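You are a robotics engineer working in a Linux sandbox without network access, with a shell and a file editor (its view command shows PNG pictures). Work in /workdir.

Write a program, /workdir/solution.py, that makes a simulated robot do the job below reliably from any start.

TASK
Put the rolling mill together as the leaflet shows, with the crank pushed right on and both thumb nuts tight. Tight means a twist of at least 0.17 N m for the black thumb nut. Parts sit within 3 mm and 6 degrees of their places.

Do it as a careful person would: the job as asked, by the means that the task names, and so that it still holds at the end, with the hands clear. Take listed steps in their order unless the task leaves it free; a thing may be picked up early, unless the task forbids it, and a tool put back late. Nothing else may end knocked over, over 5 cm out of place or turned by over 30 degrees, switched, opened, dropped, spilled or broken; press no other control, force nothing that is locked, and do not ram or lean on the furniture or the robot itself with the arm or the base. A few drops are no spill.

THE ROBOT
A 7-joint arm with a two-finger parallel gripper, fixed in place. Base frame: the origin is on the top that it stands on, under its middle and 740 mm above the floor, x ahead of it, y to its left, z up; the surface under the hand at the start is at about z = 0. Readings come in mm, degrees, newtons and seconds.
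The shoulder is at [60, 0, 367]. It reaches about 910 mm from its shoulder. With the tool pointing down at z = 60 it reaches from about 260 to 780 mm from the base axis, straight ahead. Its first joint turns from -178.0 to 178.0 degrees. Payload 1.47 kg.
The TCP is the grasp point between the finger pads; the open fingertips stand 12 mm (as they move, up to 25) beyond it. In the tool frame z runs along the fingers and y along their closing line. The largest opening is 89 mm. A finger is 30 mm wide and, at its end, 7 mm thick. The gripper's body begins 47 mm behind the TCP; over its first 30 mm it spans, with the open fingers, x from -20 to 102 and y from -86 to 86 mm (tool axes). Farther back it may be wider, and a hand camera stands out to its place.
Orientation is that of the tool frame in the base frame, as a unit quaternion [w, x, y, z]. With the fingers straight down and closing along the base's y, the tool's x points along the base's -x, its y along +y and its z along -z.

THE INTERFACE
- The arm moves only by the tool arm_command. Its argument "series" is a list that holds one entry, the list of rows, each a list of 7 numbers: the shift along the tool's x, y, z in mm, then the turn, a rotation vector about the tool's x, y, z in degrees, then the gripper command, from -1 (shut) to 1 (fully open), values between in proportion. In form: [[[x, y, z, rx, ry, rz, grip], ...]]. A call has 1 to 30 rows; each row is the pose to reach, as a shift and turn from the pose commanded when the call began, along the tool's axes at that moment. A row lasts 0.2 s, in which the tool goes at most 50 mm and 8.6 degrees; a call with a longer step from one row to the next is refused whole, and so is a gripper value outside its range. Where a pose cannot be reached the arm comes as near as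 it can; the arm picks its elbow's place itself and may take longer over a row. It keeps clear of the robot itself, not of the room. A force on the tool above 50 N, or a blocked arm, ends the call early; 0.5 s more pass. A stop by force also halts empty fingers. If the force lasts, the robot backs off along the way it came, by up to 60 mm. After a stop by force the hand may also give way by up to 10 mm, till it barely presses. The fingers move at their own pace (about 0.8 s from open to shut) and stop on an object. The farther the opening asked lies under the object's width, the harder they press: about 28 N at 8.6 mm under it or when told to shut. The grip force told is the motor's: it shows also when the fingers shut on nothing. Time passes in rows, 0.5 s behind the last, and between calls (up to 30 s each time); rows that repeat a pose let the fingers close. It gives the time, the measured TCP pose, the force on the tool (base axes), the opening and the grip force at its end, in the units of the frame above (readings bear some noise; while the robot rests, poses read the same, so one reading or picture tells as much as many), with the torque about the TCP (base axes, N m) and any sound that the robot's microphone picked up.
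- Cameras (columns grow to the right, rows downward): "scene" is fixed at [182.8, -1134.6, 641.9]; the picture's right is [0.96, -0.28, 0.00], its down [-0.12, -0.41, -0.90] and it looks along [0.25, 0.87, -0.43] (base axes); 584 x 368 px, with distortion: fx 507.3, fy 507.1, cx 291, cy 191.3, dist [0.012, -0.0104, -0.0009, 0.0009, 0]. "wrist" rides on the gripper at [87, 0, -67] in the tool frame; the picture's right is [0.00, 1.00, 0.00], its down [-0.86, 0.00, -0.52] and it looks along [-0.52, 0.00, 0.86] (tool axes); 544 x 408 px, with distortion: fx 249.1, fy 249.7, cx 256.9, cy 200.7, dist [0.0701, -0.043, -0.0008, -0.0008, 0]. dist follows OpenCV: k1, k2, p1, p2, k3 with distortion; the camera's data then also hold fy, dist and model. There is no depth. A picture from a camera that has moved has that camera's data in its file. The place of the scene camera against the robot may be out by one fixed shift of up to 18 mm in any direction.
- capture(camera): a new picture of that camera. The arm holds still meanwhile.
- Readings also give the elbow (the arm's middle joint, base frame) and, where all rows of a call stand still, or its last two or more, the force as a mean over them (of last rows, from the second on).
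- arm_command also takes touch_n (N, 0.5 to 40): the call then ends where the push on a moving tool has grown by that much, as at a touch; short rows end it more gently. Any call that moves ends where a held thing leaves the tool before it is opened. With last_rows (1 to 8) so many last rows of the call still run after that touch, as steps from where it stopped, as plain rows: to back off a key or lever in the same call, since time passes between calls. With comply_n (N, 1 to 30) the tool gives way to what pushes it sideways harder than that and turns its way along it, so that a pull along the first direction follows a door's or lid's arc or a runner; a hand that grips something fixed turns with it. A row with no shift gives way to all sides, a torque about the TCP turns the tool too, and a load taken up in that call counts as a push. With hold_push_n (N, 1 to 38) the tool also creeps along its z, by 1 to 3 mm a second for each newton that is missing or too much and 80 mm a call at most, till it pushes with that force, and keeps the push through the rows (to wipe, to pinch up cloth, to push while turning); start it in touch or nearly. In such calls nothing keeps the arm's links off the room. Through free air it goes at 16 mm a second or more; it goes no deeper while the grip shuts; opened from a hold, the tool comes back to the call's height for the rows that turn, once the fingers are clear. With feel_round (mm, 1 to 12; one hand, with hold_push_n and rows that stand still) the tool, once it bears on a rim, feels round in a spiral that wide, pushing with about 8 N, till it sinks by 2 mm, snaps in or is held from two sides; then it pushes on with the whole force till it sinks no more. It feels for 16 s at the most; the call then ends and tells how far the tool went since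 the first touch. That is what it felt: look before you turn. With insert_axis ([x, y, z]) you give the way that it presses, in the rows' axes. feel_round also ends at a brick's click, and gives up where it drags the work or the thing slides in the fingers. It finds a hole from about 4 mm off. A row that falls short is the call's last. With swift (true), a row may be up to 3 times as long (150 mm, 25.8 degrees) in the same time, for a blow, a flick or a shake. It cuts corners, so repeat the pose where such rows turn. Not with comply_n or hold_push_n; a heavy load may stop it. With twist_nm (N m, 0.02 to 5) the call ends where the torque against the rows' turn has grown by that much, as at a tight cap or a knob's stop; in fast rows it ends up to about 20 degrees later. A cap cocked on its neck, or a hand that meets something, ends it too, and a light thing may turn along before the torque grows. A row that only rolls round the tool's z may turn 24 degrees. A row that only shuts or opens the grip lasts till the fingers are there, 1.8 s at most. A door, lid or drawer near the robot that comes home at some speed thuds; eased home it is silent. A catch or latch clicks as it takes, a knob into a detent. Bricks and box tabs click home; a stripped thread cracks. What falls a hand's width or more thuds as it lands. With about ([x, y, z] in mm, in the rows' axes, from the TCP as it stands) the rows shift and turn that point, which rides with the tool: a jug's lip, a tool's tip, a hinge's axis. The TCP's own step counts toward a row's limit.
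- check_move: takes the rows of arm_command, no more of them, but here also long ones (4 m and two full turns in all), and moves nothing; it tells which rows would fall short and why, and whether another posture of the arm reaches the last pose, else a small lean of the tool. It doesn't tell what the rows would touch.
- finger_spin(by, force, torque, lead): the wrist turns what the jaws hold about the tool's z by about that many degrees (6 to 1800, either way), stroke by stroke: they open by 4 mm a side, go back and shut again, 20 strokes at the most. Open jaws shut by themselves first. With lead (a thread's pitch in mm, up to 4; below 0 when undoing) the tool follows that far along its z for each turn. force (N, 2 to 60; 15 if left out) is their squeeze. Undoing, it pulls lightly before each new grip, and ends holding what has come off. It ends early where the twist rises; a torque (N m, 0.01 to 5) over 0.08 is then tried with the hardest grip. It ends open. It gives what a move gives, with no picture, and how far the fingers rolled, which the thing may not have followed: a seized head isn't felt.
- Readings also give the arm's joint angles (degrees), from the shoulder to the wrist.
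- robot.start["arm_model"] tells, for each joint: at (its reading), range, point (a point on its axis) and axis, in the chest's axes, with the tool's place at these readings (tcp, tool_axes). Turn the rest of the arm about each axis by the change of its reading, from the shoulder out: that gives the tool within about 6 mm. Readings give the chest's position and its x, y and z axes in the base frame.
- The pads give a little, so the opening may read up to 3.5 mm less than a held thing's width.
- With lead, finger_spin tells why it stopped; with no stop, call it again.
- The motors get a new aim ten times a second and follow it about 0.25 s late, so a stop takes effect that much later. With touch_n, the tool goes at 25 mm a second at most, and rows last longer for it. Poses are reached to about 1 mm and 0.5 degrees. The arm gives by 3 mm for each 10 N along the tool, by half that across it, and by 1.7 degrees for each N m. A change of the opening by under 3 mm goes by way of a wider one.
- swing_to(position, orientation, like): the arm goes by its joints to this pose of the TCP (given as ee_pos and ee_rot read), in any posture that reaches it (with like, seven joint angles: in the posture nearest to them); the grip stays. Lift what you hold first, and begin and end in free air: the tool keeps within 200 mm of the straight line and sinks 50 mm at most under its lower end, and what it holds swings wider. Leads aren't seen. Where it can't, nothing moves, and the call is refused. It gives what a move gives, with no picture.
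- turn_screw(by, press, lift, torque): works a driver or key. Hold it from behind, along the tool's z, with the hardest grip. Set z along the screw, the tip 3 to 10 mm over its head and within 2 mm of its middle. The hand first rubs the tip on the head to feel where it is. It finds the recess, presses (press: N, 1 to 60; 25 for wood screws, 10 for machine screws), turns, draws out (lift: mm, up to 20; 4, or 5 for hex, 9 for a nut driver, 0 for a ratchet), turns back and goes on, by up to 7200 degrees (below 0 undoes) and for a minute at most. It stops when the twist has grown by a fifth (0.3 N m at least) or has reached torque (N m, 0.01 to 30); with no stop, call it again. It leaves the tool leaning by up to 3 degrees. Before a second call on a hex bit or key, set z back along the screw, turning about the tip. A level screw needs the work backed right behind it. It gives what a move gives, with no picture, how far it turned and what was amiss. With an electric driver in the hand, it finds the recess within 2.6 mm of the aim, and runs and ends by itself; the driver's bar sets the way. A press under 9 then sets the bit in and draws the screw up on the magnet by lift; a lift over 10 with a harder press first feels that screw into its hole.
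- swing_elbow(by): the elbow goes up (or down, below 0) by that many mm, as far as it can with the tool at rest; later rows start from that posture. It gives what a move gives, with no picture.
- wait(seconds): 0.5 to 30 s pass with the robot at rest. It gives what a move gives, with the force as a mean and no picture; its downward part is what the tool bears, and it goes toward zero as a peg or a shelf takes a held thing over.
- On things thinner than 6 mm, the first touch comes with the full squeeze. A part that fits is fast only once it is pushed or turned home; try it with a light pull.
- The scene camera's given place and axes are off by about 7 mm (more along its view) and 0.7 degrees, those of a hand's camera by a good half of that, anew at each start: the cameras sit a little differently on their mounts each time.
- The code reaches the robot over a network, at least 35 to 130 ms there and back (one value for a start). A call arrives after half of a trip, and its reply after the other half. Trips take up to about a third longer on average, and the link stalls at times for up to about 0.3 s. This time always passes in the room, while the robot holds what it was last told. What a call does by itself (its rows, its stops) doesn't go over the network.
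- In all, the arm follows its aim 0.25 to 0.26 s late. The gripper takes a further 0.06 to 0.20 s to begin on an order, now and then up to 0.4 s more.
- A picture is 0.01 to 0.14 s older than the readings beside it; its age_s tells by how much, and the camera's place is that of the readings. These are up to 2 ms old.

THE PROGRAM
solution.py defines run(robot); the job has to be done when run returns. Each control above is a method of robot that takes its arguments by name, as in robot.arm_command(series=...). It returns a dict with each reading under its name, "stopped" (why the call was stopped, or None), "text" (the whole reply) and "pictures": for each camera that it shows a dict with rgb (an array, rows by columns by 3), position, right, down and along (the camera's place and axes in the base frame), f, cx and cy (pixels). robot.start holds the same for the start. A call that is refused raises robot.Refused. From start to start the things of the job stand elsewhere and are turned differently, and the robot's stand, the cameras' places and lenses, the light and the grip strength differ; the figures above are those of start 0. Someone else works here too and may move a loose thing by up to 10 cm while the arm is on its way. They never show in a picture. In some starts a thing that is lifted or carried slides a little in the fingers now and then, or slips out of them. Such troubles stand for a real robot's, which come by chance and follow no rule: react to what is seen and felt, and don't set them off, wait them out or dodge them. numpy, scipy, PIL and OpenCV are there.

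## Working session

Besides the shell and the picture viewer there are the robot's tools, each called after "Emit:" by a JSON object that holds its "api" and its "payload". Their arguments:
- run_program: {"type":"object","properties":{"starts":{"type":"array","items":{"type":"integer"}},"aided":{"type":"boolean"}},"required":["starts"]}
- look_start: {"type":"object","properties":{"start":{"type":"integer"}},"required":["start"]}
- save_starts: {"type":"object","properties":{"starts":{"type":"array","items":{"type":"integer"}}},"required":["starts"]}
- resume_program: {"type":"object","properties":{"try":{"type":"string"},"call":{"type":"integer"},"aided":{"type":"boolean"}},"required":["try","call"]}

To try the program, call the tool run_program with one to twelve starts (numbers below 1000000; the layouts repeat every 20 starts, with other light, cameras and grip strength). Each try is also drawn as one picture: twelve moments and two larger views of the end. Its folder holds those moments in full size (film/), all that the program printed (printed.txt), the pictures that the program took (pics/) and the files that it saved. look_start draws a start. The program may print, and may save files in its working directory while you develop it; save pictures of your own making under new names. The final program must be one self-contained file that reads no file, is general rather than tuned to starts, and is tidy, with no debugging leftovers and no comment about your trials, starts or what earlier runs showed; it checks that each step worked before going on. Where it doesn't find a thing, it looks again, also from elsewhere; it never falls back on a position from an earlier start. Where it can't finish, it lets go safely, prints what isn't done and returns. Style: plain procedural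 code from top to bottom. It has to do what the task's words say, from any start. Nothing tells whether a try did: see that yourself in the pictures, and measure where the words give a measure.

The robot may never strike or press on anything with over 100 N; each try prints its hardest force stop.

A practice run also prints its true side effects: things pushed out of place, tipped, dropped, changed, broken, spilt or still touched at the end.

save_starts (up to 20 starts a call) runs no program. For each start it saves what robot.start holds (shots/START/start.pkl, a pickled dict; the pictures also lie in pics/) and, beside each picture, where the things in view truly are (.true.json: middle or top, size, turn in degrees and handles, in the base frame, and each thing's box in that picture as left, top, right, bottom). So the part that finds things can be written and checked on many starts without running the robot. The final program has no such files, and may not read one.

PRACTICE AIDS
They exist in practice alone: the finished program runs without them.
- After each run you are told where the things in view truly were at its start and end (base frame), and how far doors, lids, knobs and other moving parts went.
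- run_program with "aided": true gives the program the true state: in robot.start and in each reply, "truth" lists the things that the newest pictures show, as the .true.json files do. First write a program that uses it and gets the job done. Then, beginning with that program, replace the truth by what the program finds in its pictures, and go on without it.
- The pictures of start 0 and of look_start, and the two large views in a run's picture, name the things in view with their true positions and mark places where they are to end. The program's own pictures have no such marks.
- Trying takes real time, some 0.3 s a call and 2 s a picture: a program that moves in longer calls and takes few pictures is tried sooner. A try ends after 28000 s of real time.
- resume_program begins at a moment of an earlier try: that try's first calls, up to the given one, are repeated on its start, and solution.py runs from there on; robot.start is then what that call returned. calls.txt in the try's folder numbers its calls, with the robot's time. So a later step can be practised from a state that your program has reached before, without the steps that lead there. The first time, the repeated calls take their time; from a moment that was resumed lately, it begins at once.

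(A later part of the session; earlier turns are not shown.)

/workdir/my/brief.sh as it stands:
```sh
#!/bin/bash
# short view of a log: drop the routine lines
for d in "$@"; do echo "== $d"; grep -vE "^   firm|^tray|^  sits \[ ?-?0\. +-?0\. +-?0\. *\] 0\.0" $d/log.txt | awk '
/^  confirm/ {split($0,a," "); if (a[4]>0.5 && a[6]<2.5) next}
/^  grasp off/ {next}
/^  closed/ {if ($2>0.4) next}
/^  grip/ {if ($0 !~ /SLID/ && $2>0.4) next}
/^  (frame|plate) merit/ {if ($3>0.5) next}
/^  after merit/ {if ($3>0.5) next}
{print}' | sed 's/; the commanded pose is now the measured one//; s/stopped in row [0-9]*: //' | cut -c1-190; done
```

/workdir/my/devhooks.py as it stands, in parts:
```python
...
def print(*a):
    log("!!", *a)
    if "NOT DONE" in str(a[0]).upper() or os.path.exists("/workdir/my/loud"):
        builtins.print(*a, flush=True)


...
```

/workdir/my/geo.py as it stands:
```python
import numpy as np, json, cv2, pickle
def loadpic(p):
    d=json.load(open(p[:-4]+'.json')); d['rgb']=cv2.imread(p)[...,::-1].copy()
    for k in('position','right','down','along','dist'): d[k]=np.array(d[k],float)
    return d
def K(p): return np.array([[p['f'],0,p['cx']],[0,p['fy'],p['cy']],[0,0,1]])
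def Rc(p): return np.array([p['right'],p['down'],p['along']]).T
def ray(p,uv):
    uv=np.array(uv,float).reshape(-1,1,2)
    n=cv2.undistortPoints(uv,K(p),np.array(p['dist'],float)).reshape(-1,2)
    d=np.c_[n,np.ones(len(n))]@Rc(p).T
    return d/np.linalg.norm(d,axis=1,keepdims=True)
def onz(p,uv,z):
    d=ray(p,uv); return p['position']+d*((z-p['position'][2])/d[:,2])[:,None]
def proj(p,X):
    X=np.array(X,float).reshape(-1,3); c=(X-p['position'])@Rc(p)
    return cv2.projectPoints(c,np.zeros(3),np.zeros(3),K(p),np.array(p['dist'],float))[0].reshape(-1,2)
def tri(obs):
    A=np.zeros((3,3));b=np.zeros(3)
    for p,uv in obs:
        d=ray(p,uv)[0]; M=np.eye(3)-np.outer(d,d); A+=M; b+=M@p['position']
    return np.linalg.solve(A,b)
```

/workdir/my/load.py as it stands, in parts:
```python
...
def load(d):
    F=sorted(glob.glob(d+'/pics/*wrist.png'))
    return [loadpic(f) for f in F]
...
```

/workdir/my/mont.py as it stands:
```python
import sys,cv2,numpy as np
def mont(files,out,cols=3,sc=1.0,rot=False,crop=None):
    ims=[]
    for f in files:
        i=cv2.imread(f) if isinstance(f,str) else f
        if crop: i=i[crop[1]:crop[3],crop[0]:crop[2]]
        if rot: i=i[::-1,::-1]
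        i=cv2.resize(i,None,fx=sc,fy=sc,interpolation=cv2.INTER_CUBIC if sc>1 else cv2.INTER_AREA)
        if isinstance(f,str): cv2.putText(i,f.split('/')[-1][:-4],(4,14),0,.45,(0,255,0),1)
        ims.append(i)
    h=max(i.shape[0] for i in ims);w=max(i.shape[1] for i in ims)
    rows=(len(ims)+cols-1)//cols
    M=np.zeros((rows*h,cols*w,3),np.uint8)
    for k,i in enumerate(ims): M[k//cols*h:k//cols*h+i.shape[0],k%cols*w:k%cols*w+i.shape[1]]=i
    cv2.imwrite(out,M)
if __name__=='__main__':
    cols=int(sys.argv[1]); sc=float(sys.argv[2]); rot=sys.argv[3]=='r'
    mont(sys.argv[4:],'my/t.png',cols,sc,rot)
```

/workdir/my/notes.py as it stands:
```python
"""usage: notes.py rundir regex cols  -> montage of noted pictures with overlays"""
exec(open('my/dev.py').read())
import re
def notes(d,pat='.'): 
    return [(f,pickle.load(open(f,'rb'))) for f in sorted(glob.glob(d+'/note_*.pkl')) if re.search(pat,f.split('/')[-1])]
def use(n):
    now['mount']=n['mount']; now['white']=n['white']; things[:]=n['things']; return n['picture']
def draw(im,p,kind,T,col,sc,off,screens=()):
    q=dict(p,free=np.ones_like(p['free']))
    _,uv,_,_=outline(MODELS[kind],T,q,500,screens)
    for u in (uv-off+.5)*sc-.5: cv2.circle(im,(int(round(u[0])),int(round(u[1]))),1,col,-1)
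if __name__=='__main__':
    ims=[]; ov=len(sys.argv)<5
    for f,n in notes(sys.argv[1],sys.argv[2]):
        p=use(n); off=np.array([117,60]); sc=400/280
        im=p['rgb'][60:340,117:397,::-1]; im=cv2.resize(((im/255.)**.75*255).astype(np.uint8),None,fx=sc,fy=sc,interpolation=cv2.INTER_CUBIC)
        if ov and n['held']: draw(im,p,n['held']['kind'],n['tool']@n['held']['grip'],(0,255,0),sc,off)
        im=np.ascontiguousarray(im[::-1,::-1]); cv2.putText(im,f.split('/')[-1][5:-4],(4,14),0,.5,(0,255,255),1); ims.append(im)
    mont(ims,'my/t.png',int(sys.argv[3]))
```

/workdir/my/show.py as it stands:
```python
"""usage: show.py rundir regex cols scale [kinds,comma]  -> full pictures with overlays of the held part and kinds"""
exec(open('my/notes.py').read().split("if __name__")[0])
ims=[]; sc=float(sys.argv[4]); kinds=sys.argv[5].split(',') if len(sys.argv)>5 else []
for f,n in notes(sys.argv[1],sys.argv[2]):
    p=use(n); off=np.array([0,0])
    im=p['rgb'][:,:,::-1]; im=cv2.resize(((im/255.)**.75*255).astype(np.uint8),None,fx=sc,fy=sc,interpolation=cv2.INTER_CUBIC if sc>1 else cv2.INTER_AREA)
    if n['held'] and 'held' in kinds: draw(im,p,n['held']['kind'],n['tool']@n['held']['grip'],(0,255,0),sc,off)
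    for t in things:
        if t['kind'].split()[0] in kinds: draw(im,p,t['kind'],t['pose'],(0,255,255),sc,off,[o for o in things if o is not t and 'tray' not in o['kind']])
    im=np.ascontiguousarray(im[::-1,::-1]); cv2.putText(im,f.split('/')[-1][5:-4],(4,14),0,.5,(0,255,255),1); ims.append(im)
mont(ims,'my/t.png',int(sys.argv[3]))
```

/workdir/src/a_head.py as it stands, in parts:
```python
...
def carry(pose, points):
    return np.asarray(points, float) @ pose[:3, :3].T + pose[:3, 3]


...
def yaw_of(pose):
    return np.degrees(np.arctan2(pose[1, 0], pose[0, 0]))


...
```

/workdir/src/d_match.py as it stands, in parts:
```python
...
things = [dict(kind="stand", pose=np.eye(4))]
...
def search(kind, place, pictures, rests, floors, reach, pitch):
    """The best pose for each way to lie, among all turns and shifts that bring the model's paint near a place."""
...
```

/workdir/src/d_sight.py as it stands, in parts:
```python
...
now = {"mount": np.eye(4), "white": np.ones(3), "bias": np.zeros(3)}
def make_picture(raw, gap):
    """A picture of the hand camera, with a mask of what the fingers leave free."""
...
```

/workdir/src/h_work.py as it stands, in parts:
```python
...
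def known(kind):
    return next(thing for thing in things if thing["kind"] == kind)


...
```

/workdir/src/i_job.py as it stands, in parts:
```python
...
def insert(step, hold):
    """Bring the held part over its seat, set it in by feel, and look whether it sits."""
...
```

View /workdir/my/t.png

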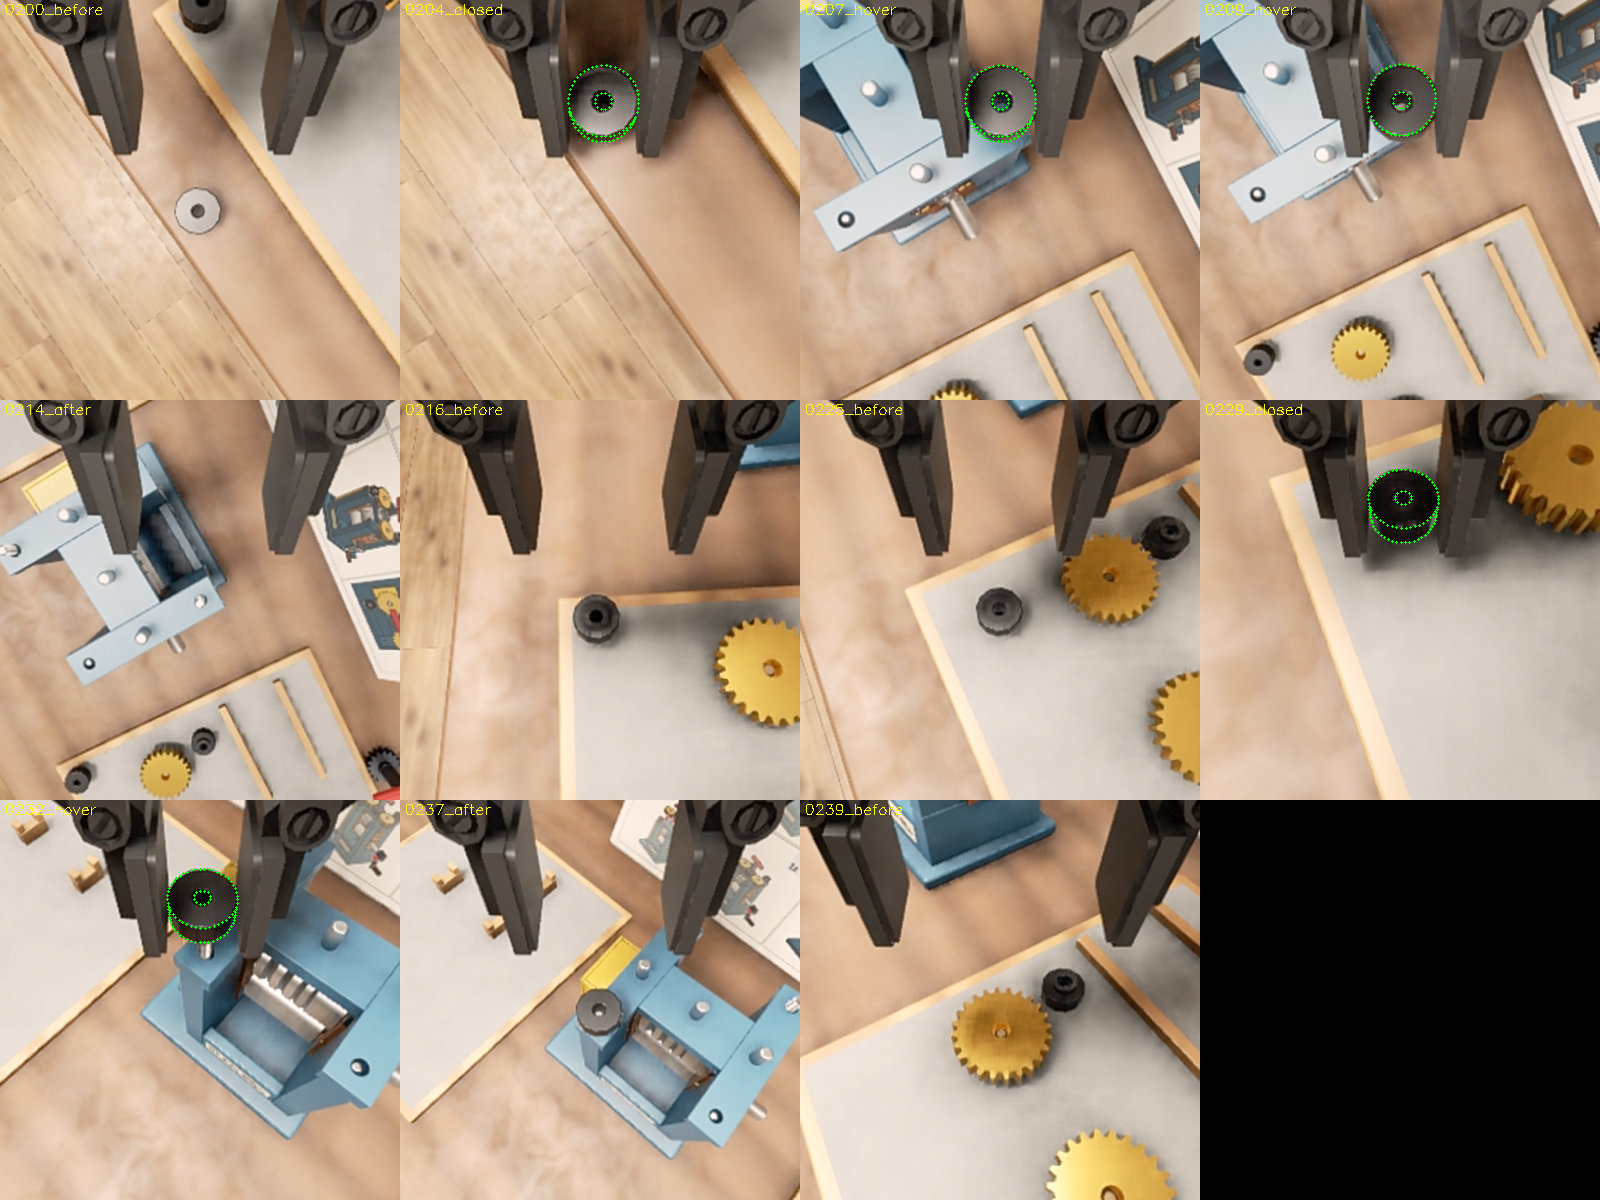

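```bash
cd /workdir && awk '{for(i=1;i<=NF;i++) if ($i ~ /^[0-9]+$/ && $(i+1) ~ /^(arm_command|capture|swing)/) {if ($i>=204 && $i<=220) print; break}}' runs/022_start2/trace.txt | sed 's/joint angles.*chest axes[^|]*//' | cut -c1-420
```

```text
204 capture {'camera': 'wrist'} rows=0 | taken
ERR [-0.92, 0.53, 0.13] [0.19, 0.04, 0.21] 205 arm_command {} rows=4 | clock: 344.5 | ee_pos: [864.5, 85.6, 92.6] | ee_rot: [-0.023, 0.962, 0.084, 0.257] | ft_force: [0.0, 0.4, 0.0] | ft_torque: [-0.02, 0.03, -0.04] | finger_gap: 23.3 | gripper_force: 26.2 | 
ERR [-1.86, -1.31, 0.44] [0.47, 0.1, -0.08] 206 arm_command {} rows=10 | clock: 347.3 | ee_pos: [525.7, 122.2, 194.7] | ee_rot: [-0.043, 0.954, 0.15, 0.255] | ft_force: [0.3, 0.2, -1.2] | ft_torque: [0.05, 0.03, 0.02] | finger_gap: 23.3 | gripper_force: 25.4 | 
207 capture {'camera': 'wrist'} rows=0 | taken
ERR [-0.81, -0.68, 0.14] [0.15, -0.06, -0.11] 208 arm_command {} rows=2 | clock: 348.5 | ee_pos: [524.9, 121.7, 198.4] | ee_rot: [-0.054, 0.925, 0.147, 0.346] | ft_force: [0.9, 1.0, 0.9] | ft_torque: [-0.06, 0.04, 0.01] | finger_gap: 23.3 | gripper_force: 25.9 | 
209 capture {'camera': 'wrist'} rows=0 | taken
ERR [-0.77, -1.02, 0.14] [0.08, -0.0, -0.08] 210 arm_command {} rows=1 | clock: 349.5 | ee_pos: [524.7, 121.2, 188.8] | ee_rot: [-0.054, 0.925, 0.148, 0.345] | ft_force: [-0.3, -1.0, -0.2] | ft_torque: [0.03, -0.01, 0.02] | finger_gap: 23.3 | gripper_force: 25.6 | 
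211 arm_command {'touch_n': 8} rows=12 | clock: 351.8 | ee_pos: [524.8, 121.6, 179.9] | ee_rot: [-0.054, 0.925, 0.148, 0.345] | ft_force: [-1.4, 0.1, 1.8] | ft_torque: [-0.01, 0.04, -0.02] | finger_gap: 23.3 | gripper_force: 26.0 | | stopped in row 9: the force on the tool changed by as much as was asked; the commanded pose now lies on the row's line, as far along as the tool got
ERR [0.0, 0.1, -0.0] [0.0, 0.0, -0.0] 212 arm_command {} rows=1 | clock: 352.8 | ee_pos: [524.8, 121.7, 179.9] | ee_rot: [-0.054, 0.925, 0.148, 0.345] | ft_force: [-0.3, 0.2, 0.5] | mean force: [-0.02, 0.06, 0.02] | ft_torque: [-0.02, 0.0, 0.03] | finger_gap: 43.6 | gripper_force: 0.2 | | heard: thud
ERR [0.35, 0.15, 0.99] [0.05, -0.11, 0.11] 213 arm_command {} rows=5 | clock: 354.8 | ee_pos: [477.1, 106.0, 239.1] | ee_rot: [-0.055, 0.925, 0.149, 0.346] | ft_force: [1.2, -0.7, 1.6] | ft_torque: [-0.05, 0.07, 0.02] | finger_gap: 43.6 | gripper_force: 0.1 | 
214 capture {'camera': 'wrist'} rows=0 | taken
ERR [0.11, 2.64, 0.89] [0.25, 0.04, 0.28] 215 arm_command {} rows=9 | clock: 359.3 | ee_pos: [751.6, 64.3, 116.1] | ee_rot: [-0.025, 0.932, 0.353, 0.079] | ft_force: [0.5, -0.3, -0.5] | ft_torque: [0.01, -0.01, 0.02] | finger_gap: 43.6 | gripper_force: 0.1 | 
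216 capture {'camera': 'wrist'} rows=0 | taken
ERR [0.38, 2.0, 0.99] [0.24, 0.15, 0.29] 217 arm_command {} rows=3 | clock: 360.7 | ee_pos: [758.7, 66.7, 63.3] | ee_rot: [-0.032, 0.933, 0.349, 0.081] | ft_force: [-1.0, 0.4, -0.1] | ft_torque: [0.0, -0.01, -0.01] | finger_gap: 43.3 | gripper_force: 0.0 | 
218 arm_command {'touch_n': 6} rows=15 | clock: 364.3 | ee_pos: [761.6, 68.1, 44.3] | ee_rot: [-0.033, 0.933, 0.349, 0.081] | ft_force: [-0.5, -1.0, -0.1] | ft_torque: [-0.01, -0.01, 0.0] | finger_gap: 43.4 | gripper_force: 0.1 | | stopped in row 15: the force on the tool changed by as much as was asked; the commanded pose now lies on the row's line, as far along as the tool got
ERR [-0.54, 0.52, -0.98] [-0.2, -0.19, -0.03] 219 arm_command {} rows=4 | clock: 365.7 | ee_pos: [752.0, 63.0, 114.8] | ee_rot: [-0.024, 0.932, 0.353, 0.079] | ft_force: [-0.6, -0.6, 0.0] | ft_torque: [0.01, -0.01, 0.02] | finger_gap: 43.1 | gripper_force: 0.1 | 
ERR [-0.63, -0.33, -0.48] [-0.05, -0.36, -0.11] 220 arm_command {} rows=2 | clock: 368.0 | ee_pos: [764.3, 70.3, 90.6] | ee_rot: [-0.001, 0.952, 0.307, 0.002] | ft_force: [-0.1, -0.2, 0.4] | ft_torque: [-0.01, 0.03, -0.02] | finger_gap: 88.8 | gripper_force: 0.1 | 
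```

```bash
cd /workdir && cat > my/tr.py <<'EOF'
import sys,re
d,a,b=sys.argv[1],int(sys.argv[2]),int(sys.argv[3])
for l in open(d+'/trace.txt'):
    m=re.match(r'(ERR \[[^]]*\] \[[^]]*\] )?(\d+) (.*)',l)
    if m and a<=int(m.group(2))<=b:
        t=m.group(3)
        t=re.sub(r"ee_rot: \[[^]]*\] \| |ft_torque: \[[^]]*\] \| |gripper_force: [-\d.]+ \| ?|; the commanded pose.*?(?=\||$)|\{'camera': 'wrist'\} rows=0 \| taken|arm_command ",'',t)
        print(m.group(2),t[:260])
EOF
python my/tr.py runs/022_start1 36 45; python my/tr.py runs/022_start8 262 272; grep -h "heard" runs/022_*/trace.txt | sed 's/.*heard/heard/' | sort | uniq -c
```

```text
36 {} rows=13 | clock: 74.5 | ee_pos: [537.7, 181.0, 113.7] | ft_force: [-0.5, -0.2, 0.3] | finger_gap: 42.4 | joint angles: [35.4, 31.4, -13.2, 112.2, 0.3, 43.8, -44.6] | elbow: [227.5, 104.3, 589.3] | joints allow a turn about the tool's z of: [260.0, -170.0] |
37 capture 
38 {} rows=3 | clock: 75.7 | ee_pos: [535.9, 170.3, 62.3] | ft_force: [0.5, -0.2, 0.6] | finger_gap: 42.4 | joint angles: [33.9, 37.7, -12.3, 112.4, 0.6, 37.8, -45.0] | elbow: [246.2, 112.6, 569.2] | joints allow a turn about the tool's z of: [260.0, -170.0] | ch
39 {'touch_n': 6} rows=14 | clock: 79.0 | ee_pos: [532.7, 166.5, 38.9] | ft_force: [0.1, -0.1, 0.7] | finger_gap: 41.9 | joint angles: [33.2, 40.4, -11.7, 112.6, 0.8, 34.8, -45.1] | elbow: [260.5, 117.7, 559.5] | joints allow a turn about the tool's z of: [260.0,
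40 {} rows=1 | clock: 80.2 | ee_pos: [532.9, 166.6, 40.0] | ft_force: [-0.5, -1.3, 0.5] | mean force: [0.08, -0.11, 0.08] | finger_gap: 23.9 | joint angles: [33.2, 40.3, -11.7, 112.6, 0.8, 34.9, -45.1] | elbow: [256.7, 117.2, 555.2] | joints allow a turn about th
41 capture 
42 {} rows=4 | clock: 81.5 | ee_pos: [534.5, 166.4, 99.5] | ft_force: [0.1, 0.5, -0.6] | finger_gap: 23.9 | joint angles: [33.8, 32.1, -12.6, 113.8, -0.8, 41.7, -44.9] | elbow: [231.5, 100.7, 588.4] | joints allow a turn about the tool's z of: [260.0, -170.0] | c
43 {} rows=8 | clock: 83.9 | ee_pos: [396.3, 151.6, 215.0] | ft_force: [-1.7, -0.4, -2.0] | finger_gap: 0.0 | joint angles: [37.2, -2.7, -11.0, 138.4, -5.2, 53.5, -18.5] | elbow: [93.2, 15.0, 659.6] | joints allow a turn about the tool's z of: [190.0, -150.0] | c
44 {} rows=1 | clock: 84.7 | ee_pos: [398.2, 151.9, 216.8] | ft_force: [0.4, 0.1, -0.3] | mean force: [0.09, -0.01, 0.22] | finger_gap: 0.0 | joint angles: [37.2, -2.7, -11.1, 138.1, -5.2, 53.6, -18.6] | elbow: [93.2, 15.0, 659.6] | joints allow a turn about the 
45 {} rows=2 | clock: 85.8 | ee_pos: [432.1, 202.4, 205.3] | ft_force: [-0.4, -0.4, 0.2] | finger_gap: 85.6 | joint angles: [38.2, 2.1, -9.6, 136.5, 0.2, 41.5, -26.0] | elbow: [114.7, 30.9, 659.7] | joints allow a turn about the tool's z of: [200.0, -150.0] | che
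262 capture 
263 {} rows=10 | clock: 480.2 | ee_pos: [715.0, 333.0, 148.0] | ft_force: [0.3, -0.7, 0.9] | finger_gap: 39.6 | joint angles: [16.8, 53.0, 12.5, 76.0, -5.1, 32.5, 45.4] | elbow: [310.1, 86.9, 505.4] | joints allow a turn about the tool's z of: [150.0, -250.0] | ch
264 capture 
265 {} rows=3 | clock: 481.6 | ee_pos: [724.9, 344.6, 93.6] | ft_force: [-0.3, 0.4, 0.3] | finger_gap: 39.6 | joint angles: [19.1, 62.0, 11.0, 68.7, -5.7, 30.4, 45.7] | elbow: [321.8, 102.6, 458.2] | joints allow a turn about the tool's z of: [150.0, -240.0] | che
266 {'touch_n': 6} rows=15 | clock: 485.2 | ee_pos: [732.0, 350.9, 71.7] | ft_force: [-0.4, 0.8, -0.1] | finger_gap: 39.6 | joint angles: [20.0, 67.1, 10.7, 62.9, -5.6, 31.0, 45.5] | elbow: [331.0, 106.4, 432.2] | joints allow a turn about the tool's z of: [150.0,
267 {} rows=1 | clock: 486.4 | ee_pos: [731.9, 351.1, 71.8] | ft_force: [0.1, -0.4, -0.1] | mean force: [-0.09, 0.2, 0.19] | finger_gap: 21.1 | joint angles: [20.0, 67.1, 10.7, 63.0, -5.7, 31.0, 45.5] | elbow: [331.0, 106.4, 432.2] | joints allow a turn about the 
268 capture 
269 {} rows=4 | clock: 488.4 | ee_pos: [730.7, 351.7, 132.1] | ft_force: [-0.7, -0.3, -0.1] | finger_gap: 0.0 | joint angles: [19.4, 60.0, 11.3, 65.4, -4.9, 36.1, 45.4] | elbow: [320.3, 104.4, 468.8] | joints allow a turn about the tool's z of: [150.0, -240.0] | c
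270 {} rows=1 | clock: 489.1 | ee_pos: [730.6, 351.7, 131.9] | ft_force: [-0.4, -0.3, -0.3] | mean force: [0.97, 0.2, -0.15] | finger_gap: 0.0 | joint angles: [19.4, 60.0, 11.3, 65.4, -4.9, 36.1, 45.4] | elbow: [320.3, 104.4, 468.8] | joints allow a turn about the
271 {} rows=5 | clock: 490.7 | ee_pos: [730.4, 352.5, 131.1] | ft_force: [0.5, -0.1, -1.1] | finger_gap: 0.0 | joint angles: [19.6, 59.8, 11.1, 65.9, -4.6, 35.4, 45.2] | elbow: [315.8, 106.2, 470.3] | joints allow a turn about the tool's z of: [150.0, -240.0] | ch
272 {} rows=14 | clock: 494.3 | ee_pos: [697.5, 297.7, 205.5] | ft_force: [-0.5, -0.7, 0.3] | finger_gap: 89.0 | joint angles: [30.4, 58.5, -11.8, 48.7, 10.3, 73.3, 143.4] | elbow: [305.3, 129.5, 474.2] | joints allow a turn about the tool's z of: [30.0, -330.0] |
      1 heard: thud
      1 heard: thud | stopped in row 8: the held thing left the tool; the commanded pose is now the measured one
```

```bash
cd /workdir && export OMP_NUM_THREADS=1 OPENBLAS_NUM_THREADS=1 && cat my/mock.py my/scene.py my/load.py; grep -h "^  grip" runs/022_*/log.txt | cut -c1-80
```

```text
"""kinematic mock: exact motion, no pictures"""
class Mock:
    class Refused(Exception): pass
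    def __init__(s,n):
        s.start=start(n); w,x,y,z=s.start['ee_rot']; s.T=shift(*s.start['ee_pos']); s.T[:3,:3]=Rotation.from_quat([x,y,z,w]).as_matrix(); s.q=np.array(s.start['joint angles']); s.t=0; s.gap=89.; s.n=0
    def rep(s):
        x,y,z,w=Rotation.from_matrix(s.T[:3,:3]).as_quat(); s.n+=1
        return {'stopped':None,'text':'','clock':s.t,'ee_pos':s.T[:3,3].tolist(),'ee_rot':[w,x,y,z],'ft_force':[0,0,0],'ft_torque':[0,0,0],'finger_gap':s.gap,'joint angles':s.q.tolist()}
    def arm_command(s,series,**o):
        T0=s.T; assert 1<=len(series[0])<=30
        for r in series[0]:
            T=T0@shift(*r[:3])@turn(np.array(r[3:6])); d,a=differ(s.T,T); assert d<=50 and a<=8.6,(d,a); s.T=T; s.t+=.2; s.gap=44.5*(r[6]+1)
            s.q=postures([T],s.q)[0][0]
        s.t+=.6; return s.rep()
    def swing_to(s,position,orientation,like):
        w,x,y,z=orientation; s.T=shift(*position); s.T[:3,:3]=Rotation.from_quat([x,y,z,w]).as_matrix(); s.q=np.array(like); s.t+=4; return s.rep()
    def capture(s,camera):
        p=dict(s.start['pictures']['wrist']); L=s.T@LENS_ON_TOOL; p['position']=L[:3,3]; p['right'],p['down'],p['along']=L[:3,:3].T; return {'pictures':{'wrist':p}}
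"""approximate scenes from truth for planner tests"""
def truth_pose(kind,x):
    m=MODELS[kind]; t=x['tilt']; R=turn(Z*x['yaw'])
    if t>60 and 'roller' not in kind: R=R@(m['rests'][1] if kind!='nut' else turn(X*90))
    T=shift(*x['centre'])@R@shift(*-m['middle'])
    low=carry(T,m['corners'])[:,2].min()
    return shift(z=max(0,-low))@T
def truth_scene(s):
    reset(); inv={v:k for k,v in NAMES.items()}
    for x in truth(s):
        k=inv[x['name']]; things.append(dict(kind=k,pose=truth_pose(k,x),merit=1))
import sys,glob,pickle,json,time
sys.path.insert(0,'/workdir/my')
import numpy as np, cv2
from geo import loadpic
from mont import mont
def survey_dir(s): return 'runs/011_start0' if s==0 else f'runs/012_start{s}'
def load(d):
    F=sorted(glob.glob(d+'/pics/*wrist.png'))
    return [loadpic(f) for f in F]
def truth(s): return json.load(open(f'shots/{s%20}/pics/000_scene.true.json'))['things']
def start(s): return pickle.load(open(f'shots/{s%20}/start.pkl','rb'))
  grip 0.71 [-0.3  0.  -0. ] 0.0 0.70 [ 0.1  0.1 -0.4] -0.4 
  grip 0.38 [-1.   0.2 -0. ] -0.0 0.49 [-4.9  0.2  2.4] -6.8 SLID
  grip 0.49 [0. 0. 0.] 0.0 0.56 [ 1.8 -0.  -3.5] -0.3 SLID
  grip 0.58 [-0. -0.  0.] 0.0 0.58 [ 0.2 -0.  -0.2] -0.1 
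  grip 0.53 [-0.1 -0.   0. ] -0.3 0.59 [ 0.2  0.2 -1.2] 1.9 
  grip 0.74 [-0.3  0.  -0. ] 0.1 0.74 [ 0.2  0.  -0.4] -1.1 
  grip 0.72 [ 0.  0. -0.] -0.0 0.72 [ 0.2  0.  -0.3] -0.5 
  grip 0.71 [ 0.1 -0.  -0. ] 0.0 0.73 [ 0.8 -0.  -0.8] -1.0 
  grip 0.61 [-0.1 -0.  -0. ] -0.2 0.61 [-0.1  0.   0. ] -0.4 
  grip 0.71 [-0.2  0.  -0. ] -0.1 0.72 [-0.1  0.  -0.2] -0.8 
  grip 0.73 [-0.1  0.   0. ] -0.0 0.73 [ 0.4  0.  -0.5] -0.1 
  grip 0.60 [0.1 0.1 0. ] 0.1 0.62 [ 1.   0.1 -0.6] 0.6 
  grip 0.76 [-0.1  0.  -0. ] -0.0 0.81 [-1.1  0.1  1. ] -0.4 
  grip 0.74 [0.  0.1 0. ] -0.0 0.77 [-0.8  0.1  0.9] -0.4 
  grip 0.78 [-0.3  0.   0. ] 0.0 0.81 [-0.5 -0.   0.8] 0.0 
  grip 0.67 [0. 0. 0.] -0.1 0.68 [ 0.1  0.  -0.3] -0.1 
  grip 0.70 [-0.3 -0.   0. ] 0.0 0.81 [-5.1 -0.4  2.6] -10.9 SLID
  grip 0.77 [ 0.1 -0.   0. ] -0.0 0.78 [-0.6  0.   0.8] -0.2 
  grip 0.77 [-0.1  0.  -0. ] 0.0 0.77 [-0.1  0.   0. ] 0.0 
  grip 0.72 [-0. -0.  0.] 0.1 0.74 [ 0.2 -0.  -0.3] 0.5 
  grip 0.74 [-0.1 -0.  -0. ] 0.0 0.75 [-0.2 -0.   0.2] 0.3 
  grip 0.66 [-0.1  0.1  0. ] 0.0 0.66 [-0.2  0.1  0. ] 0.6 
  grip 0.53 [0.2 0.  0. ] 0.0 0.57 [-1.5 -0.1  1.6] 0.1 
  grip 0.64 [-0.1 -0.   0. ] -0.0 0.66 [-0.2 -0.   0.3] -0.0 
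  grip 0.65 [0. 0. 0.] 0.0 0.66 [-0.4  0.1  0.5] 0.4 
  grip 0.57 [-0.4 -0.1  0. ] 0.3 0.62 [-0.2 -0.   0. ] 1.4 
  grip 0.63 [ 0.3  0.  -0. ] 0.0 0.63 [-0.5  0.   0.8] -0.2 
  grip 0.65 [ 0.1  0.  -0. ] -0.0 0.66 [-0.4  0.   0.4] -0.3 
  grip 0.55 [ 0.1 -0.1 -0. ] 0.0 0.58 [-1.  -0.   0.9] 0.0 
  grip 0.66 [ 0.1 -0.1 -0. ] 0.0 0.72 [-1.3 -0.1  1.6] -1.0 
  grip 0.70 [ 0.2 -0.  -0. ] -0.0 0.73 [-1.1  0.   1.4] -1.2 
  grip 0.84 [ 0.2 -0.1 -0. ] -0.0 0.97 [-0.7 -0.   1.3] 0.5 SLID
  grip 0.67 [0.1 0.  0. ] -0.1 0.71 [ 0.5  0.  -0.6] -1.3 
  grip 0.54 [-0.1  0.  -0. ] 0.1 0.75 [ 0.4 -0.   3. ] -1.2 SLID
  grip 0.73 [-0. -0.  0.] 0.0 0.73 [ 0.1 -0.  -0.1] 0.1 
  grip 0.53 [-0.1 -0.1  0. ] 0.1 0.59 [-0.3 -0.1  1.4] -0.6 
  grip 0.67 [-0.1 -0.   0. ] -0.1 0.70 [ 0.2 -0.  -0.8] -1.3 
  grip 0.73 [-0.1 -0.  -0. ] -0.0 0.76 [ 0.5 -0.1 -0.9] -0.8 
  grip 0.55 [-0.1 -0.  -0. ] -0.0 0.56 [-0.9 -0.   0.6] -0.4 
  grip 0.68 [ 0.2 -0.1  0. ] -0.0 0.69 [-0.4 -0.1  0.6] -1.3 
  grip 0.73 [ 0.2 -0.  -0. ] -0.0 0.75 [-0.5  0.   0.7] -1.2 
  grip 0.70 [0.1 0.  0. ] 0.0 0.75 [-0.8  0.   1.6] 0.2 
  grip 0.71 [-0.  0. -0.] -0.2 0.71 [-0.1  0.1  0.1] -0.3 
  grip 0.53 [-0.1  0.1 -0. ] 0.0 0.54 [-0.1  0.1  0.1] 0.4 
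  grip 0.58 [-0.2  0.  -0. ] 0.0 0.62 [-0.3  0.1  0.1] 2.4 
  grip 0.72 [-0.1 -0.1  0. ] 0.0 0.72 [-0.  -0.1 -0.1] 0.2 
  grip 0.69 [-0.1  0.  -0. ] 0.1 0.71 [ 0.   0.  -0.1] 0.9 
  grip 0.58 [0.1 0.1 0. ] 0.0 0.62 [ 0.8  0.1 -1. ] 0.2 
```

```bash
cd /workdir && export OMP_NUM_THREADS=1 OPENBLAS_NUM_THREADS=1
ls runs/022_start8 | grep -E "note_00[5-8]" | tr '\n' ' '; python my/notes.py runs/022_start8 '_00[5-7][0-9]_(closed|hover)' 3
```

```text
note_0051_before.pkl note_0055_closed.pkl note_0059_hover.pkl note_0061_hover.pkl note_0066_after.pkl note_0068_before.pkl note_0072_closed.pkl note_0076_hover.pkl note_0080_feel.pkl note_0082_feel.pkl note_0084_feel.pkl note_0087_after.pkl note_0089_before.pkl 
```

View /workdir/my/t.png

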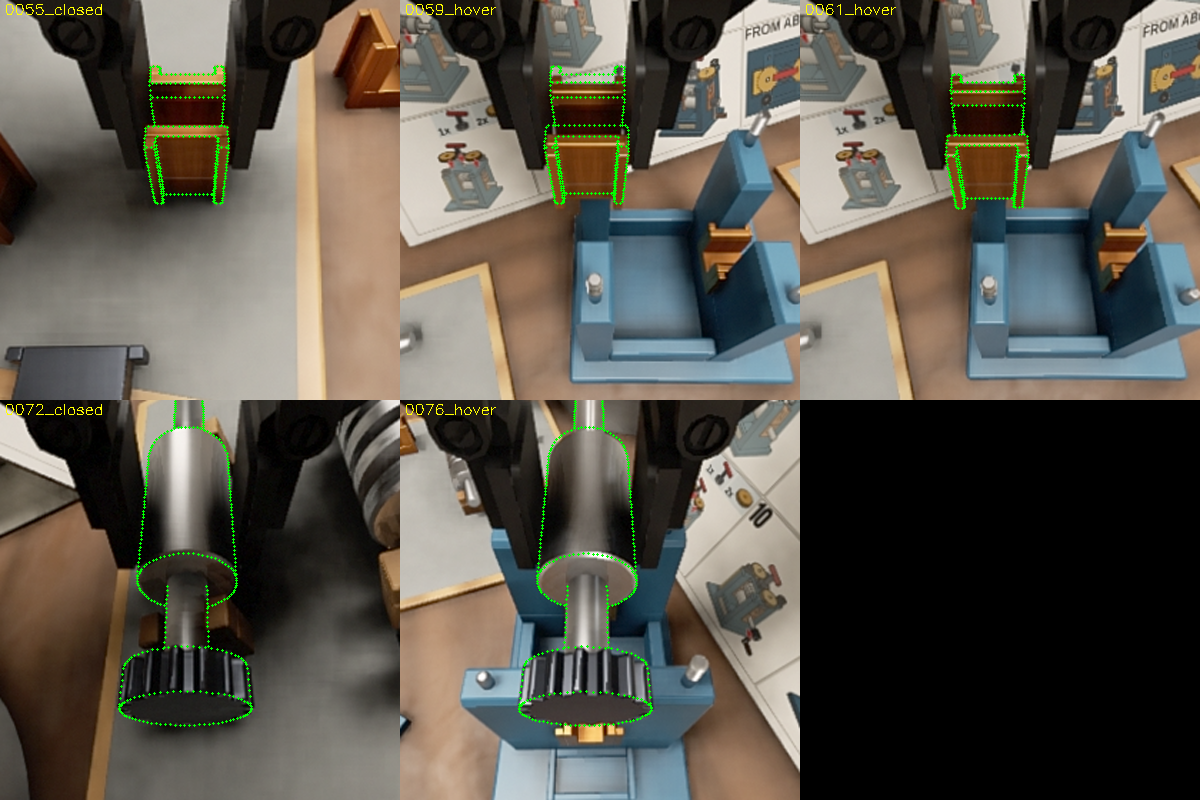

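```bash
cd /workdir && export OMP_NUM_THREADS=1 OPENBLAS_NUM_THREADS=1 && cat > my/k1.py <<'EOF'
exec(open('my/dev.py').read())
for d in sorted(glob.glob('runs/022_*')):
    st=pickle.load(open(glob.glob(d+'/state_0_*')[0],'rb'))
    e=[t for t in st['things'] if t['kind']=='easel'][0]
    print(d,carry(e['pose'],(0,77,133)).round(),round(yaw_of(e['pose'])),round(e['merit'],2))
EOF
python my/k1.py; grep -l leaflet shots/*/pics/*.true.json | head; python - <<'EOF'
import json,glob
for f in sorted(glob.glob('/workdir/shots/*/pics/000_wrist.true.json')):
    for t in json.load(open(f))['things']:
        if 'leaflet' in t['name']: print(f.split('/')[3],t['centre'],t['yaw'],end=' | ')
EOF
python my/show.py runs/022_start1 '_00(37|47|49)' 3 0.9 easel,frame,roller,gear >/dev/null; ls runs/022_start1 | grep note | head -12
```

```text
runs/022_start1 [331. 334. 133.] 41 0.43
runs/022_start2 [367. 233. 133.] 45 0.76
runs/022_start7 [452. 237. 133.] 36 0.75
runs/022_start8 [330. 320. 133.] 48 0.36
note_0037_before.pkl
note_0041_closed.pkl
note_0053_hunt.pkl
note_0058_examine.pkl
note_0058_examine2.pkl
note_0062_examine.pkl
note_0062_examine2.pkl
note_0066_examine.pkl
note_0066_examine2.pkl
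note_0070_examine.pkl
note_0070_examine2.pkl
note_0074_examine.pkl
```

```bash
cd /workdir && export OMP_NUM_THREADS=1 OPENBLAS_NUM_THREADS=1 && cat >> my/dev.py <<'EOF'
def state(d,tag='0'):
    st=pickle.load(open(glob.glob(f'{d}/state_{tag}_*')[0],'rb')); now.update(st['now']); things[:]=st['things']; return st
def pics(d,n=99):
    return [make_picture(loadpic(f),88.8) for f in sorted(glob.glob(d+'/pics/*wrist.png'))[:n]]
EOF
cat > my/k2.py <<'EOF'
exec(open('my/notes.py').read().split("if __name__")[0])
ims=[]
for d in ('runs/022_start8','runs/022_start1'):
    state(d); P=pics(d,9); e=known('easel')
    for p in P[-4:]:
        im=np.ascontiguousarray(p['rgb'][:,:,::-1]); draw(im,p,'leaflet',e['pose'],(0,255,0),1,np.zeros(2)); ims.append(cv2.resize(im,None,fx=.7,fy=.7,interpolation=cv2.INTER_AREA))
mont(ims,'my/t.png',4)
EOF
python my/k2.py; ls runs/022_start8/pics | head -8
```

```text
000_scene.json
000_scene.png
000_wrist.json
000_wrist.png
005_wrist.json
005_wrist.png
007_wrist.json
007_wrist.png
```

View /workdir/my/t.png

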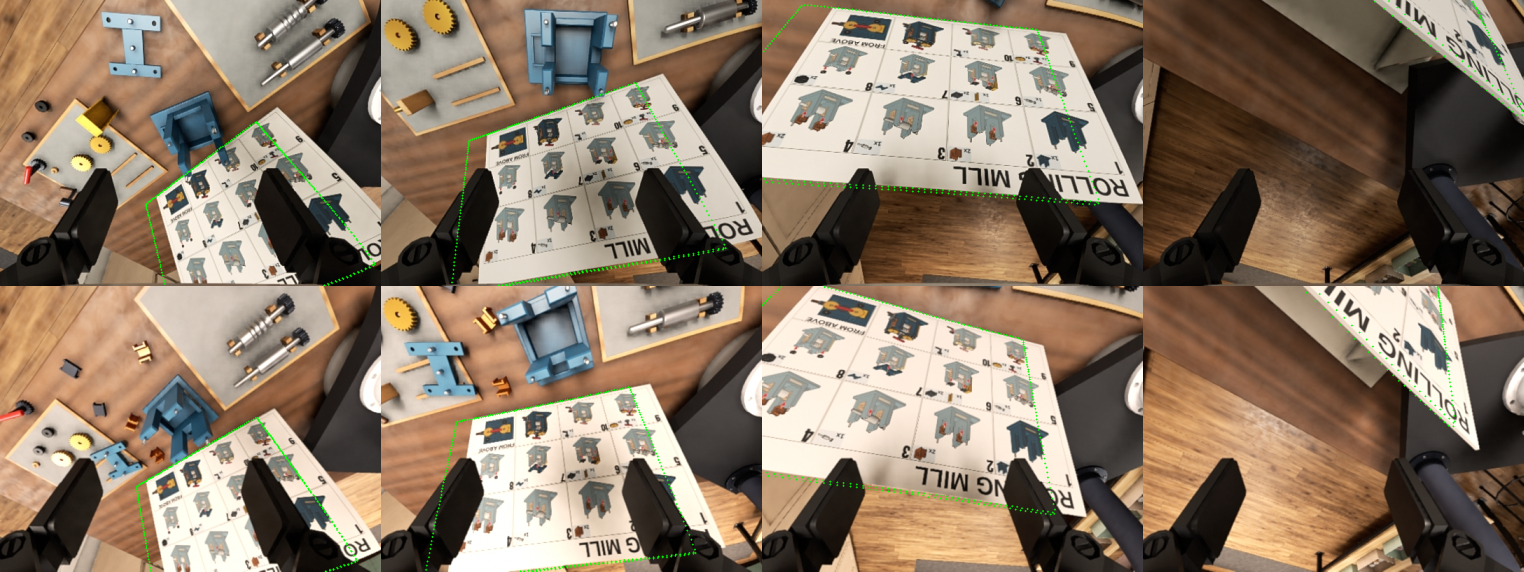

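```bash
cd /workdir && ls runs/022_start8/film && python - <<'EOF'
import cv2,glob,sys
sys.path.insert(0,'my')
from mont import mont
F=sorted(glob.glob('runs/022_start8/film/*'))
ims=[cv2.imread(f) for f in F if 'png' in f or 'jpg' in f]
mont([ims[0],ims[8],ims[10],ims[11]],'my/t.png',2)
EOF
python my/tr.py runs/022_start8 330 414 | grep -E "stopped|heard" | cut -c1-60,150-260 | head -20
```

```text
00_0s.png
01_26s.png
02_77s.png
03_102s.png
04_130s.png
05_189s.png
06_239s.png
07_306s.png
08_378s.png
09_470s.png
10_590s.png
11_713s.png
```

View /workdir/my/t.png

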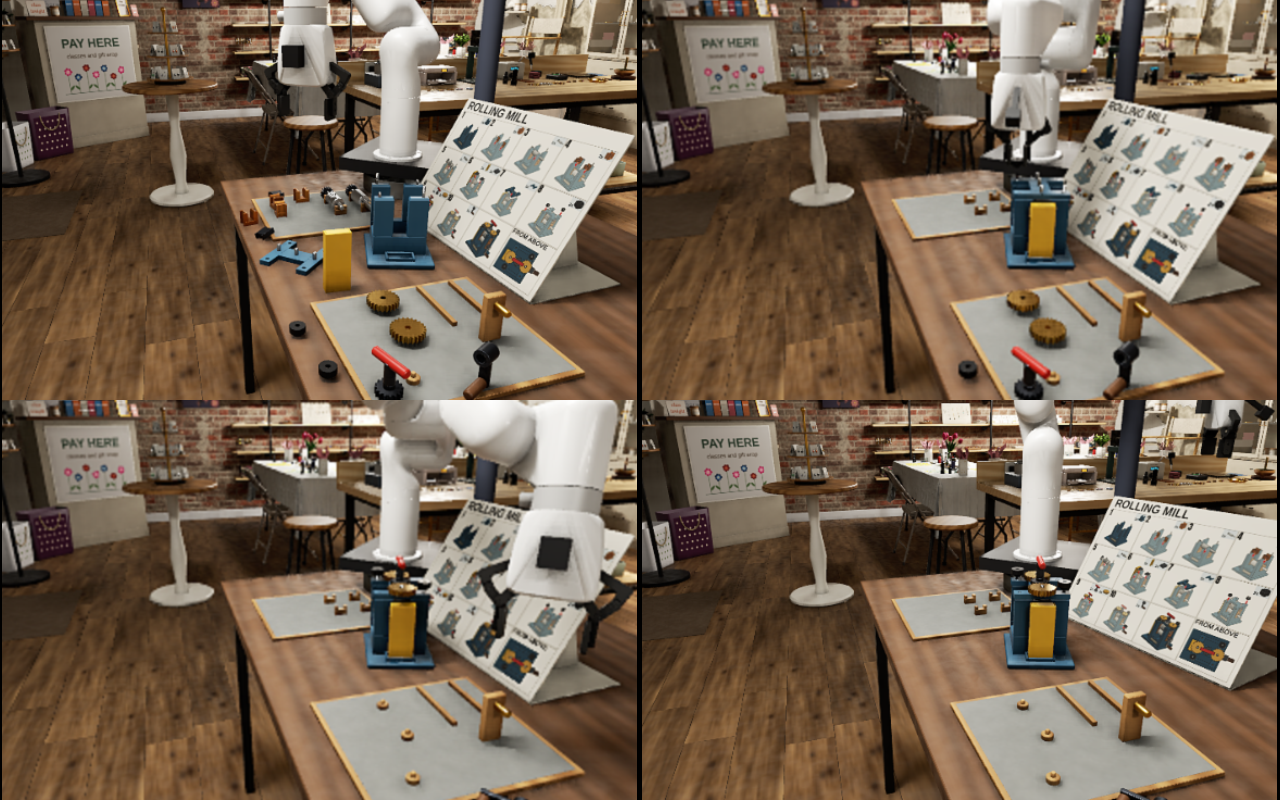

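```bash
cd /workdir && cat > my/tj.py <<'EOF'
import sys,re,math
d,a,b=sys.argv[1],int(sys.argv[2]),int(sys.argv[3])
for l in open(d+'/trace.txt'):
    m=re.match(r'(ERR \[[^]]*\] \[[^]]*\] )?(\d+) (\w+) (.*)',l)
    if m and a<=int(m.group(2))<=b and 'joint angles' in l:
        g=lambda k:[round(float(x)) for x in re.search(k+r': \[([^]]*)\]',l).group(1).split(',')]
        p=g('ee_pos'); print(m.group(2),m.group(3)[:9],re.search(r'rows=\d+',l).group(0),re.search(r'clock: [\d.]+',l).group(0)[7:],'az',round(math.degrees(math.atan2(p[1],p[0]-60))),'r',round(math.hypot(p[1],p[0]-60)),'z',p[2],g('joint angles'),'el',g('elbow')[2],'STOP' if 'stopped' in l else '')
EOF
python my/tj.py runs/022_start8 1 34;  python my/tj.py runs/022_start8 335 390
```

```text
1 arm_comma rows=3 1.1 az -6 r 404 z 412 [75, -40, -60, 116, -34, 88, -156] el 608 
2 swing_to rows=0 4.9 az -6 r 300 z 400 [-5, -36, 0, 137, 0, 79, 0] el 639 
3 arm_comma rows=4 6.5 az -35 r 251 z 349 [-21, -47, -10, 151, -8, 76, 8] el 603 
5 arm_comma rows=17 10.5 az -72 r 371 z 324 [-58, -19, -12, 136, -5, 62, 94] el 661 
7 arm_comma rows=4 12.7 az -47 r 371 z 322 [-45, -19, -1, 137, -1, 62, 91] el 663 
9 arm_comma rows=4 14.2 az -22 r 369 z 321 [-32, -19, 9, 137, 3, 62, 87] el 659 
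11 arm_comma rows=4 16.3 az 3 r 368 z 322 [-19, -20, 20, 137, 8, 63, 83] el 659 
13 arm_comma rows=4 17.9 az 28 r 369 z 323 [-7, -23, 32, 137, 13, 64, 79] el 652 
15 arm_comma rows=4 19.3 az 53 r 369 z 324 [7, -26, 41, 136, 18, 65, 74] el 646 
17 arm_comma rows=4 20.8 az 78 r 367 z 322 [23, -30, 49, 136, 24, 67, 69] el 641 
19 arm_comma rows=12 25.7 az 17 r 413 z 230 [-2, -3, 19, 137, 2, 45, 26] el 660 
21 arm_comma rows=12 29.6 az 26 r 397 z 228 [7, -6, 20, 141, 3, 44, -56] el 665 
23 arm_comma rows=12 32.6 az 24 r 330 z 228 [15, -19, 9, 153, 4, 45, -150] el 660 
25 arm_comma rows=16 36.5 az 4 r 331 z 194 [-5, 7, -24, 147, 61, 73, -155] el 653 
27 arm_comma rows=9 39.6 az -8 r 259 z 215 [-10, -34, 3, 167, 2, 47, -72] el 639 
29 arm_comma rows=16 43.5 az -34 r 321 z 215 [-45, -19, 11, 156, 5, 43, 18] el 660 
31 arm_comma rows=15 47.2 az 18 r 699 z 215 [8, 58, 22, 49, -20, 75, 61] el 480 
33 arm_comma rows=16 51.1 az 30 r 699 z 215 [13, 62, 40, 49, -35, 78, -42] el 468 
336 arm_comma rows=4 636.8 az 3 r 370 z 322 [121, 34, -126, 135, 28, 69, 66] el 629 
337 swing_elb rows=0 638.1 az 3 r 370 z 322 [154, 21, -154, 136, 10, 63, 81] el 657 
339 arm_comma rows=4 639.6 az 28 r 371 z 324 [153, 29, -132, 136, 23, 67, 70] el 641 
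341 arm_comma rows=4 641.8 az 53 r 370 z 324 [163, 41, -122, 134, 36, 73, 59] el 610 
342 swing_elb rows=0 642.8 az 53 r 370 z 324 [174, 32, -129, 135, 26, 68, 67] el 633 
344 arm_comma rows=4 643.8 az 60 r 370 z 323 [175, 36, -125, 135, 31, 70, 63] el 623 
345 swing_to rows=0 648.2 az 78 r 369 z 322 [80, -19, -2, 137, -1, 62, 90] el 660 
347 arm_comma rows=16 655.3 az 33 r 691 z 127 [39, 59, -12, 61, 12, 61, 24] el 471 
349 arm_comma rows=12 658.4 az 34 r 684 z 122 [32, 57, 4, 65, -4, 58, -57] el 482 
351 arm_comma rows=14 663.4 az 70 r 600 z 321 [65, 26, 6, 84, -3, 70, 2] el 608 
353 arm_comma rows=5 665.0 az 50 r 598 z 321 [50, 26, -1, 84, 1, 71, -1] el 609 
355 arm_comma rows=5 666.6 az 30 r 598 z 321 [36, 26, -8, 84, 4, 71, -2] el 610 
357 arm_comma rows=5 668.2 az 10 r 601 z 322 [23, 27, -17, 83, 8, 71, -6] el 606 
359 arm_comma rows=5 670.0 az -10 r 599 z 322 [10, 28, -26, 84, 12, 72, -7] el 606 
361 arm_comma rows=5 671.7 az -30 r 600 z 321 [-6, 29, -32, 83, 16, 73, -10] el 602 
363 arm_comma rows=5 673.3 az -50 r 598 z 322 [-20, 31, -40, 83, 20, 73, -12] el 597 
365 arm_comma rows=5 674.9 az -70 r 600 z 323 [-38, 33, -45, 82, 24, 75, -14] el 594 
367 arm_comma rows=12 681.3 az -72 r 370 z 321 [-20, -28, -46, 136, -22, 66, 109] el 644 
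369 arm_comma rows=4 682.7 az -47 r 370 z 323 [-5, -24, -37, 136, -16, 64, 104] el 648 
371 arm_comma rows=4 684.1 az -22 r 369 z 321 [9, -22, -28, 137, -12, 63, 100] el 656 
373 arm_comma rows=4 685.6 az 3 r 370 z 322 [20, -20, -16, 137, -6, 62, 95] el 659 
375 arm_comma rows=4 687.7 az 28 r 367 z 322 [34, -20, -6, 138, -2, 62, 92] el 659 
377 arm_comma rows=4 689.2 az 53 r 370 z 323 [46, -19, 6, 137, 2, 62, 88] el 661 
379 arm_comma rows=4 690.6 az 78 r 369 z 323 [60, -20, 16, 137, 6, 62, 84] el 658 
381 arm_comma rows=6 696.1 az 107 r 195 z 282 [88, -64, 17, 168, 16, 75, 60] el 546 
383 arm_comma rows=12 698.0 az 114 r 210 z 262 [98, -48, 15, 164, 11, 70, 33] el 602 
385 arm_comma rows=1 699.1 az 112 r 215 z 239 [96, -41, 10, 165, 14, 65, 30] el 621 
387 arm_comma rows=2 700.1 az 114 r 222 z 228 [98, -34, 10, 162, 12, 64, 20] el 639 
389 arm_comma rows=1 701.0 az 114 r 222 z 227 [99, -34, 10, 163, 12, 64, 19] el 637 
```

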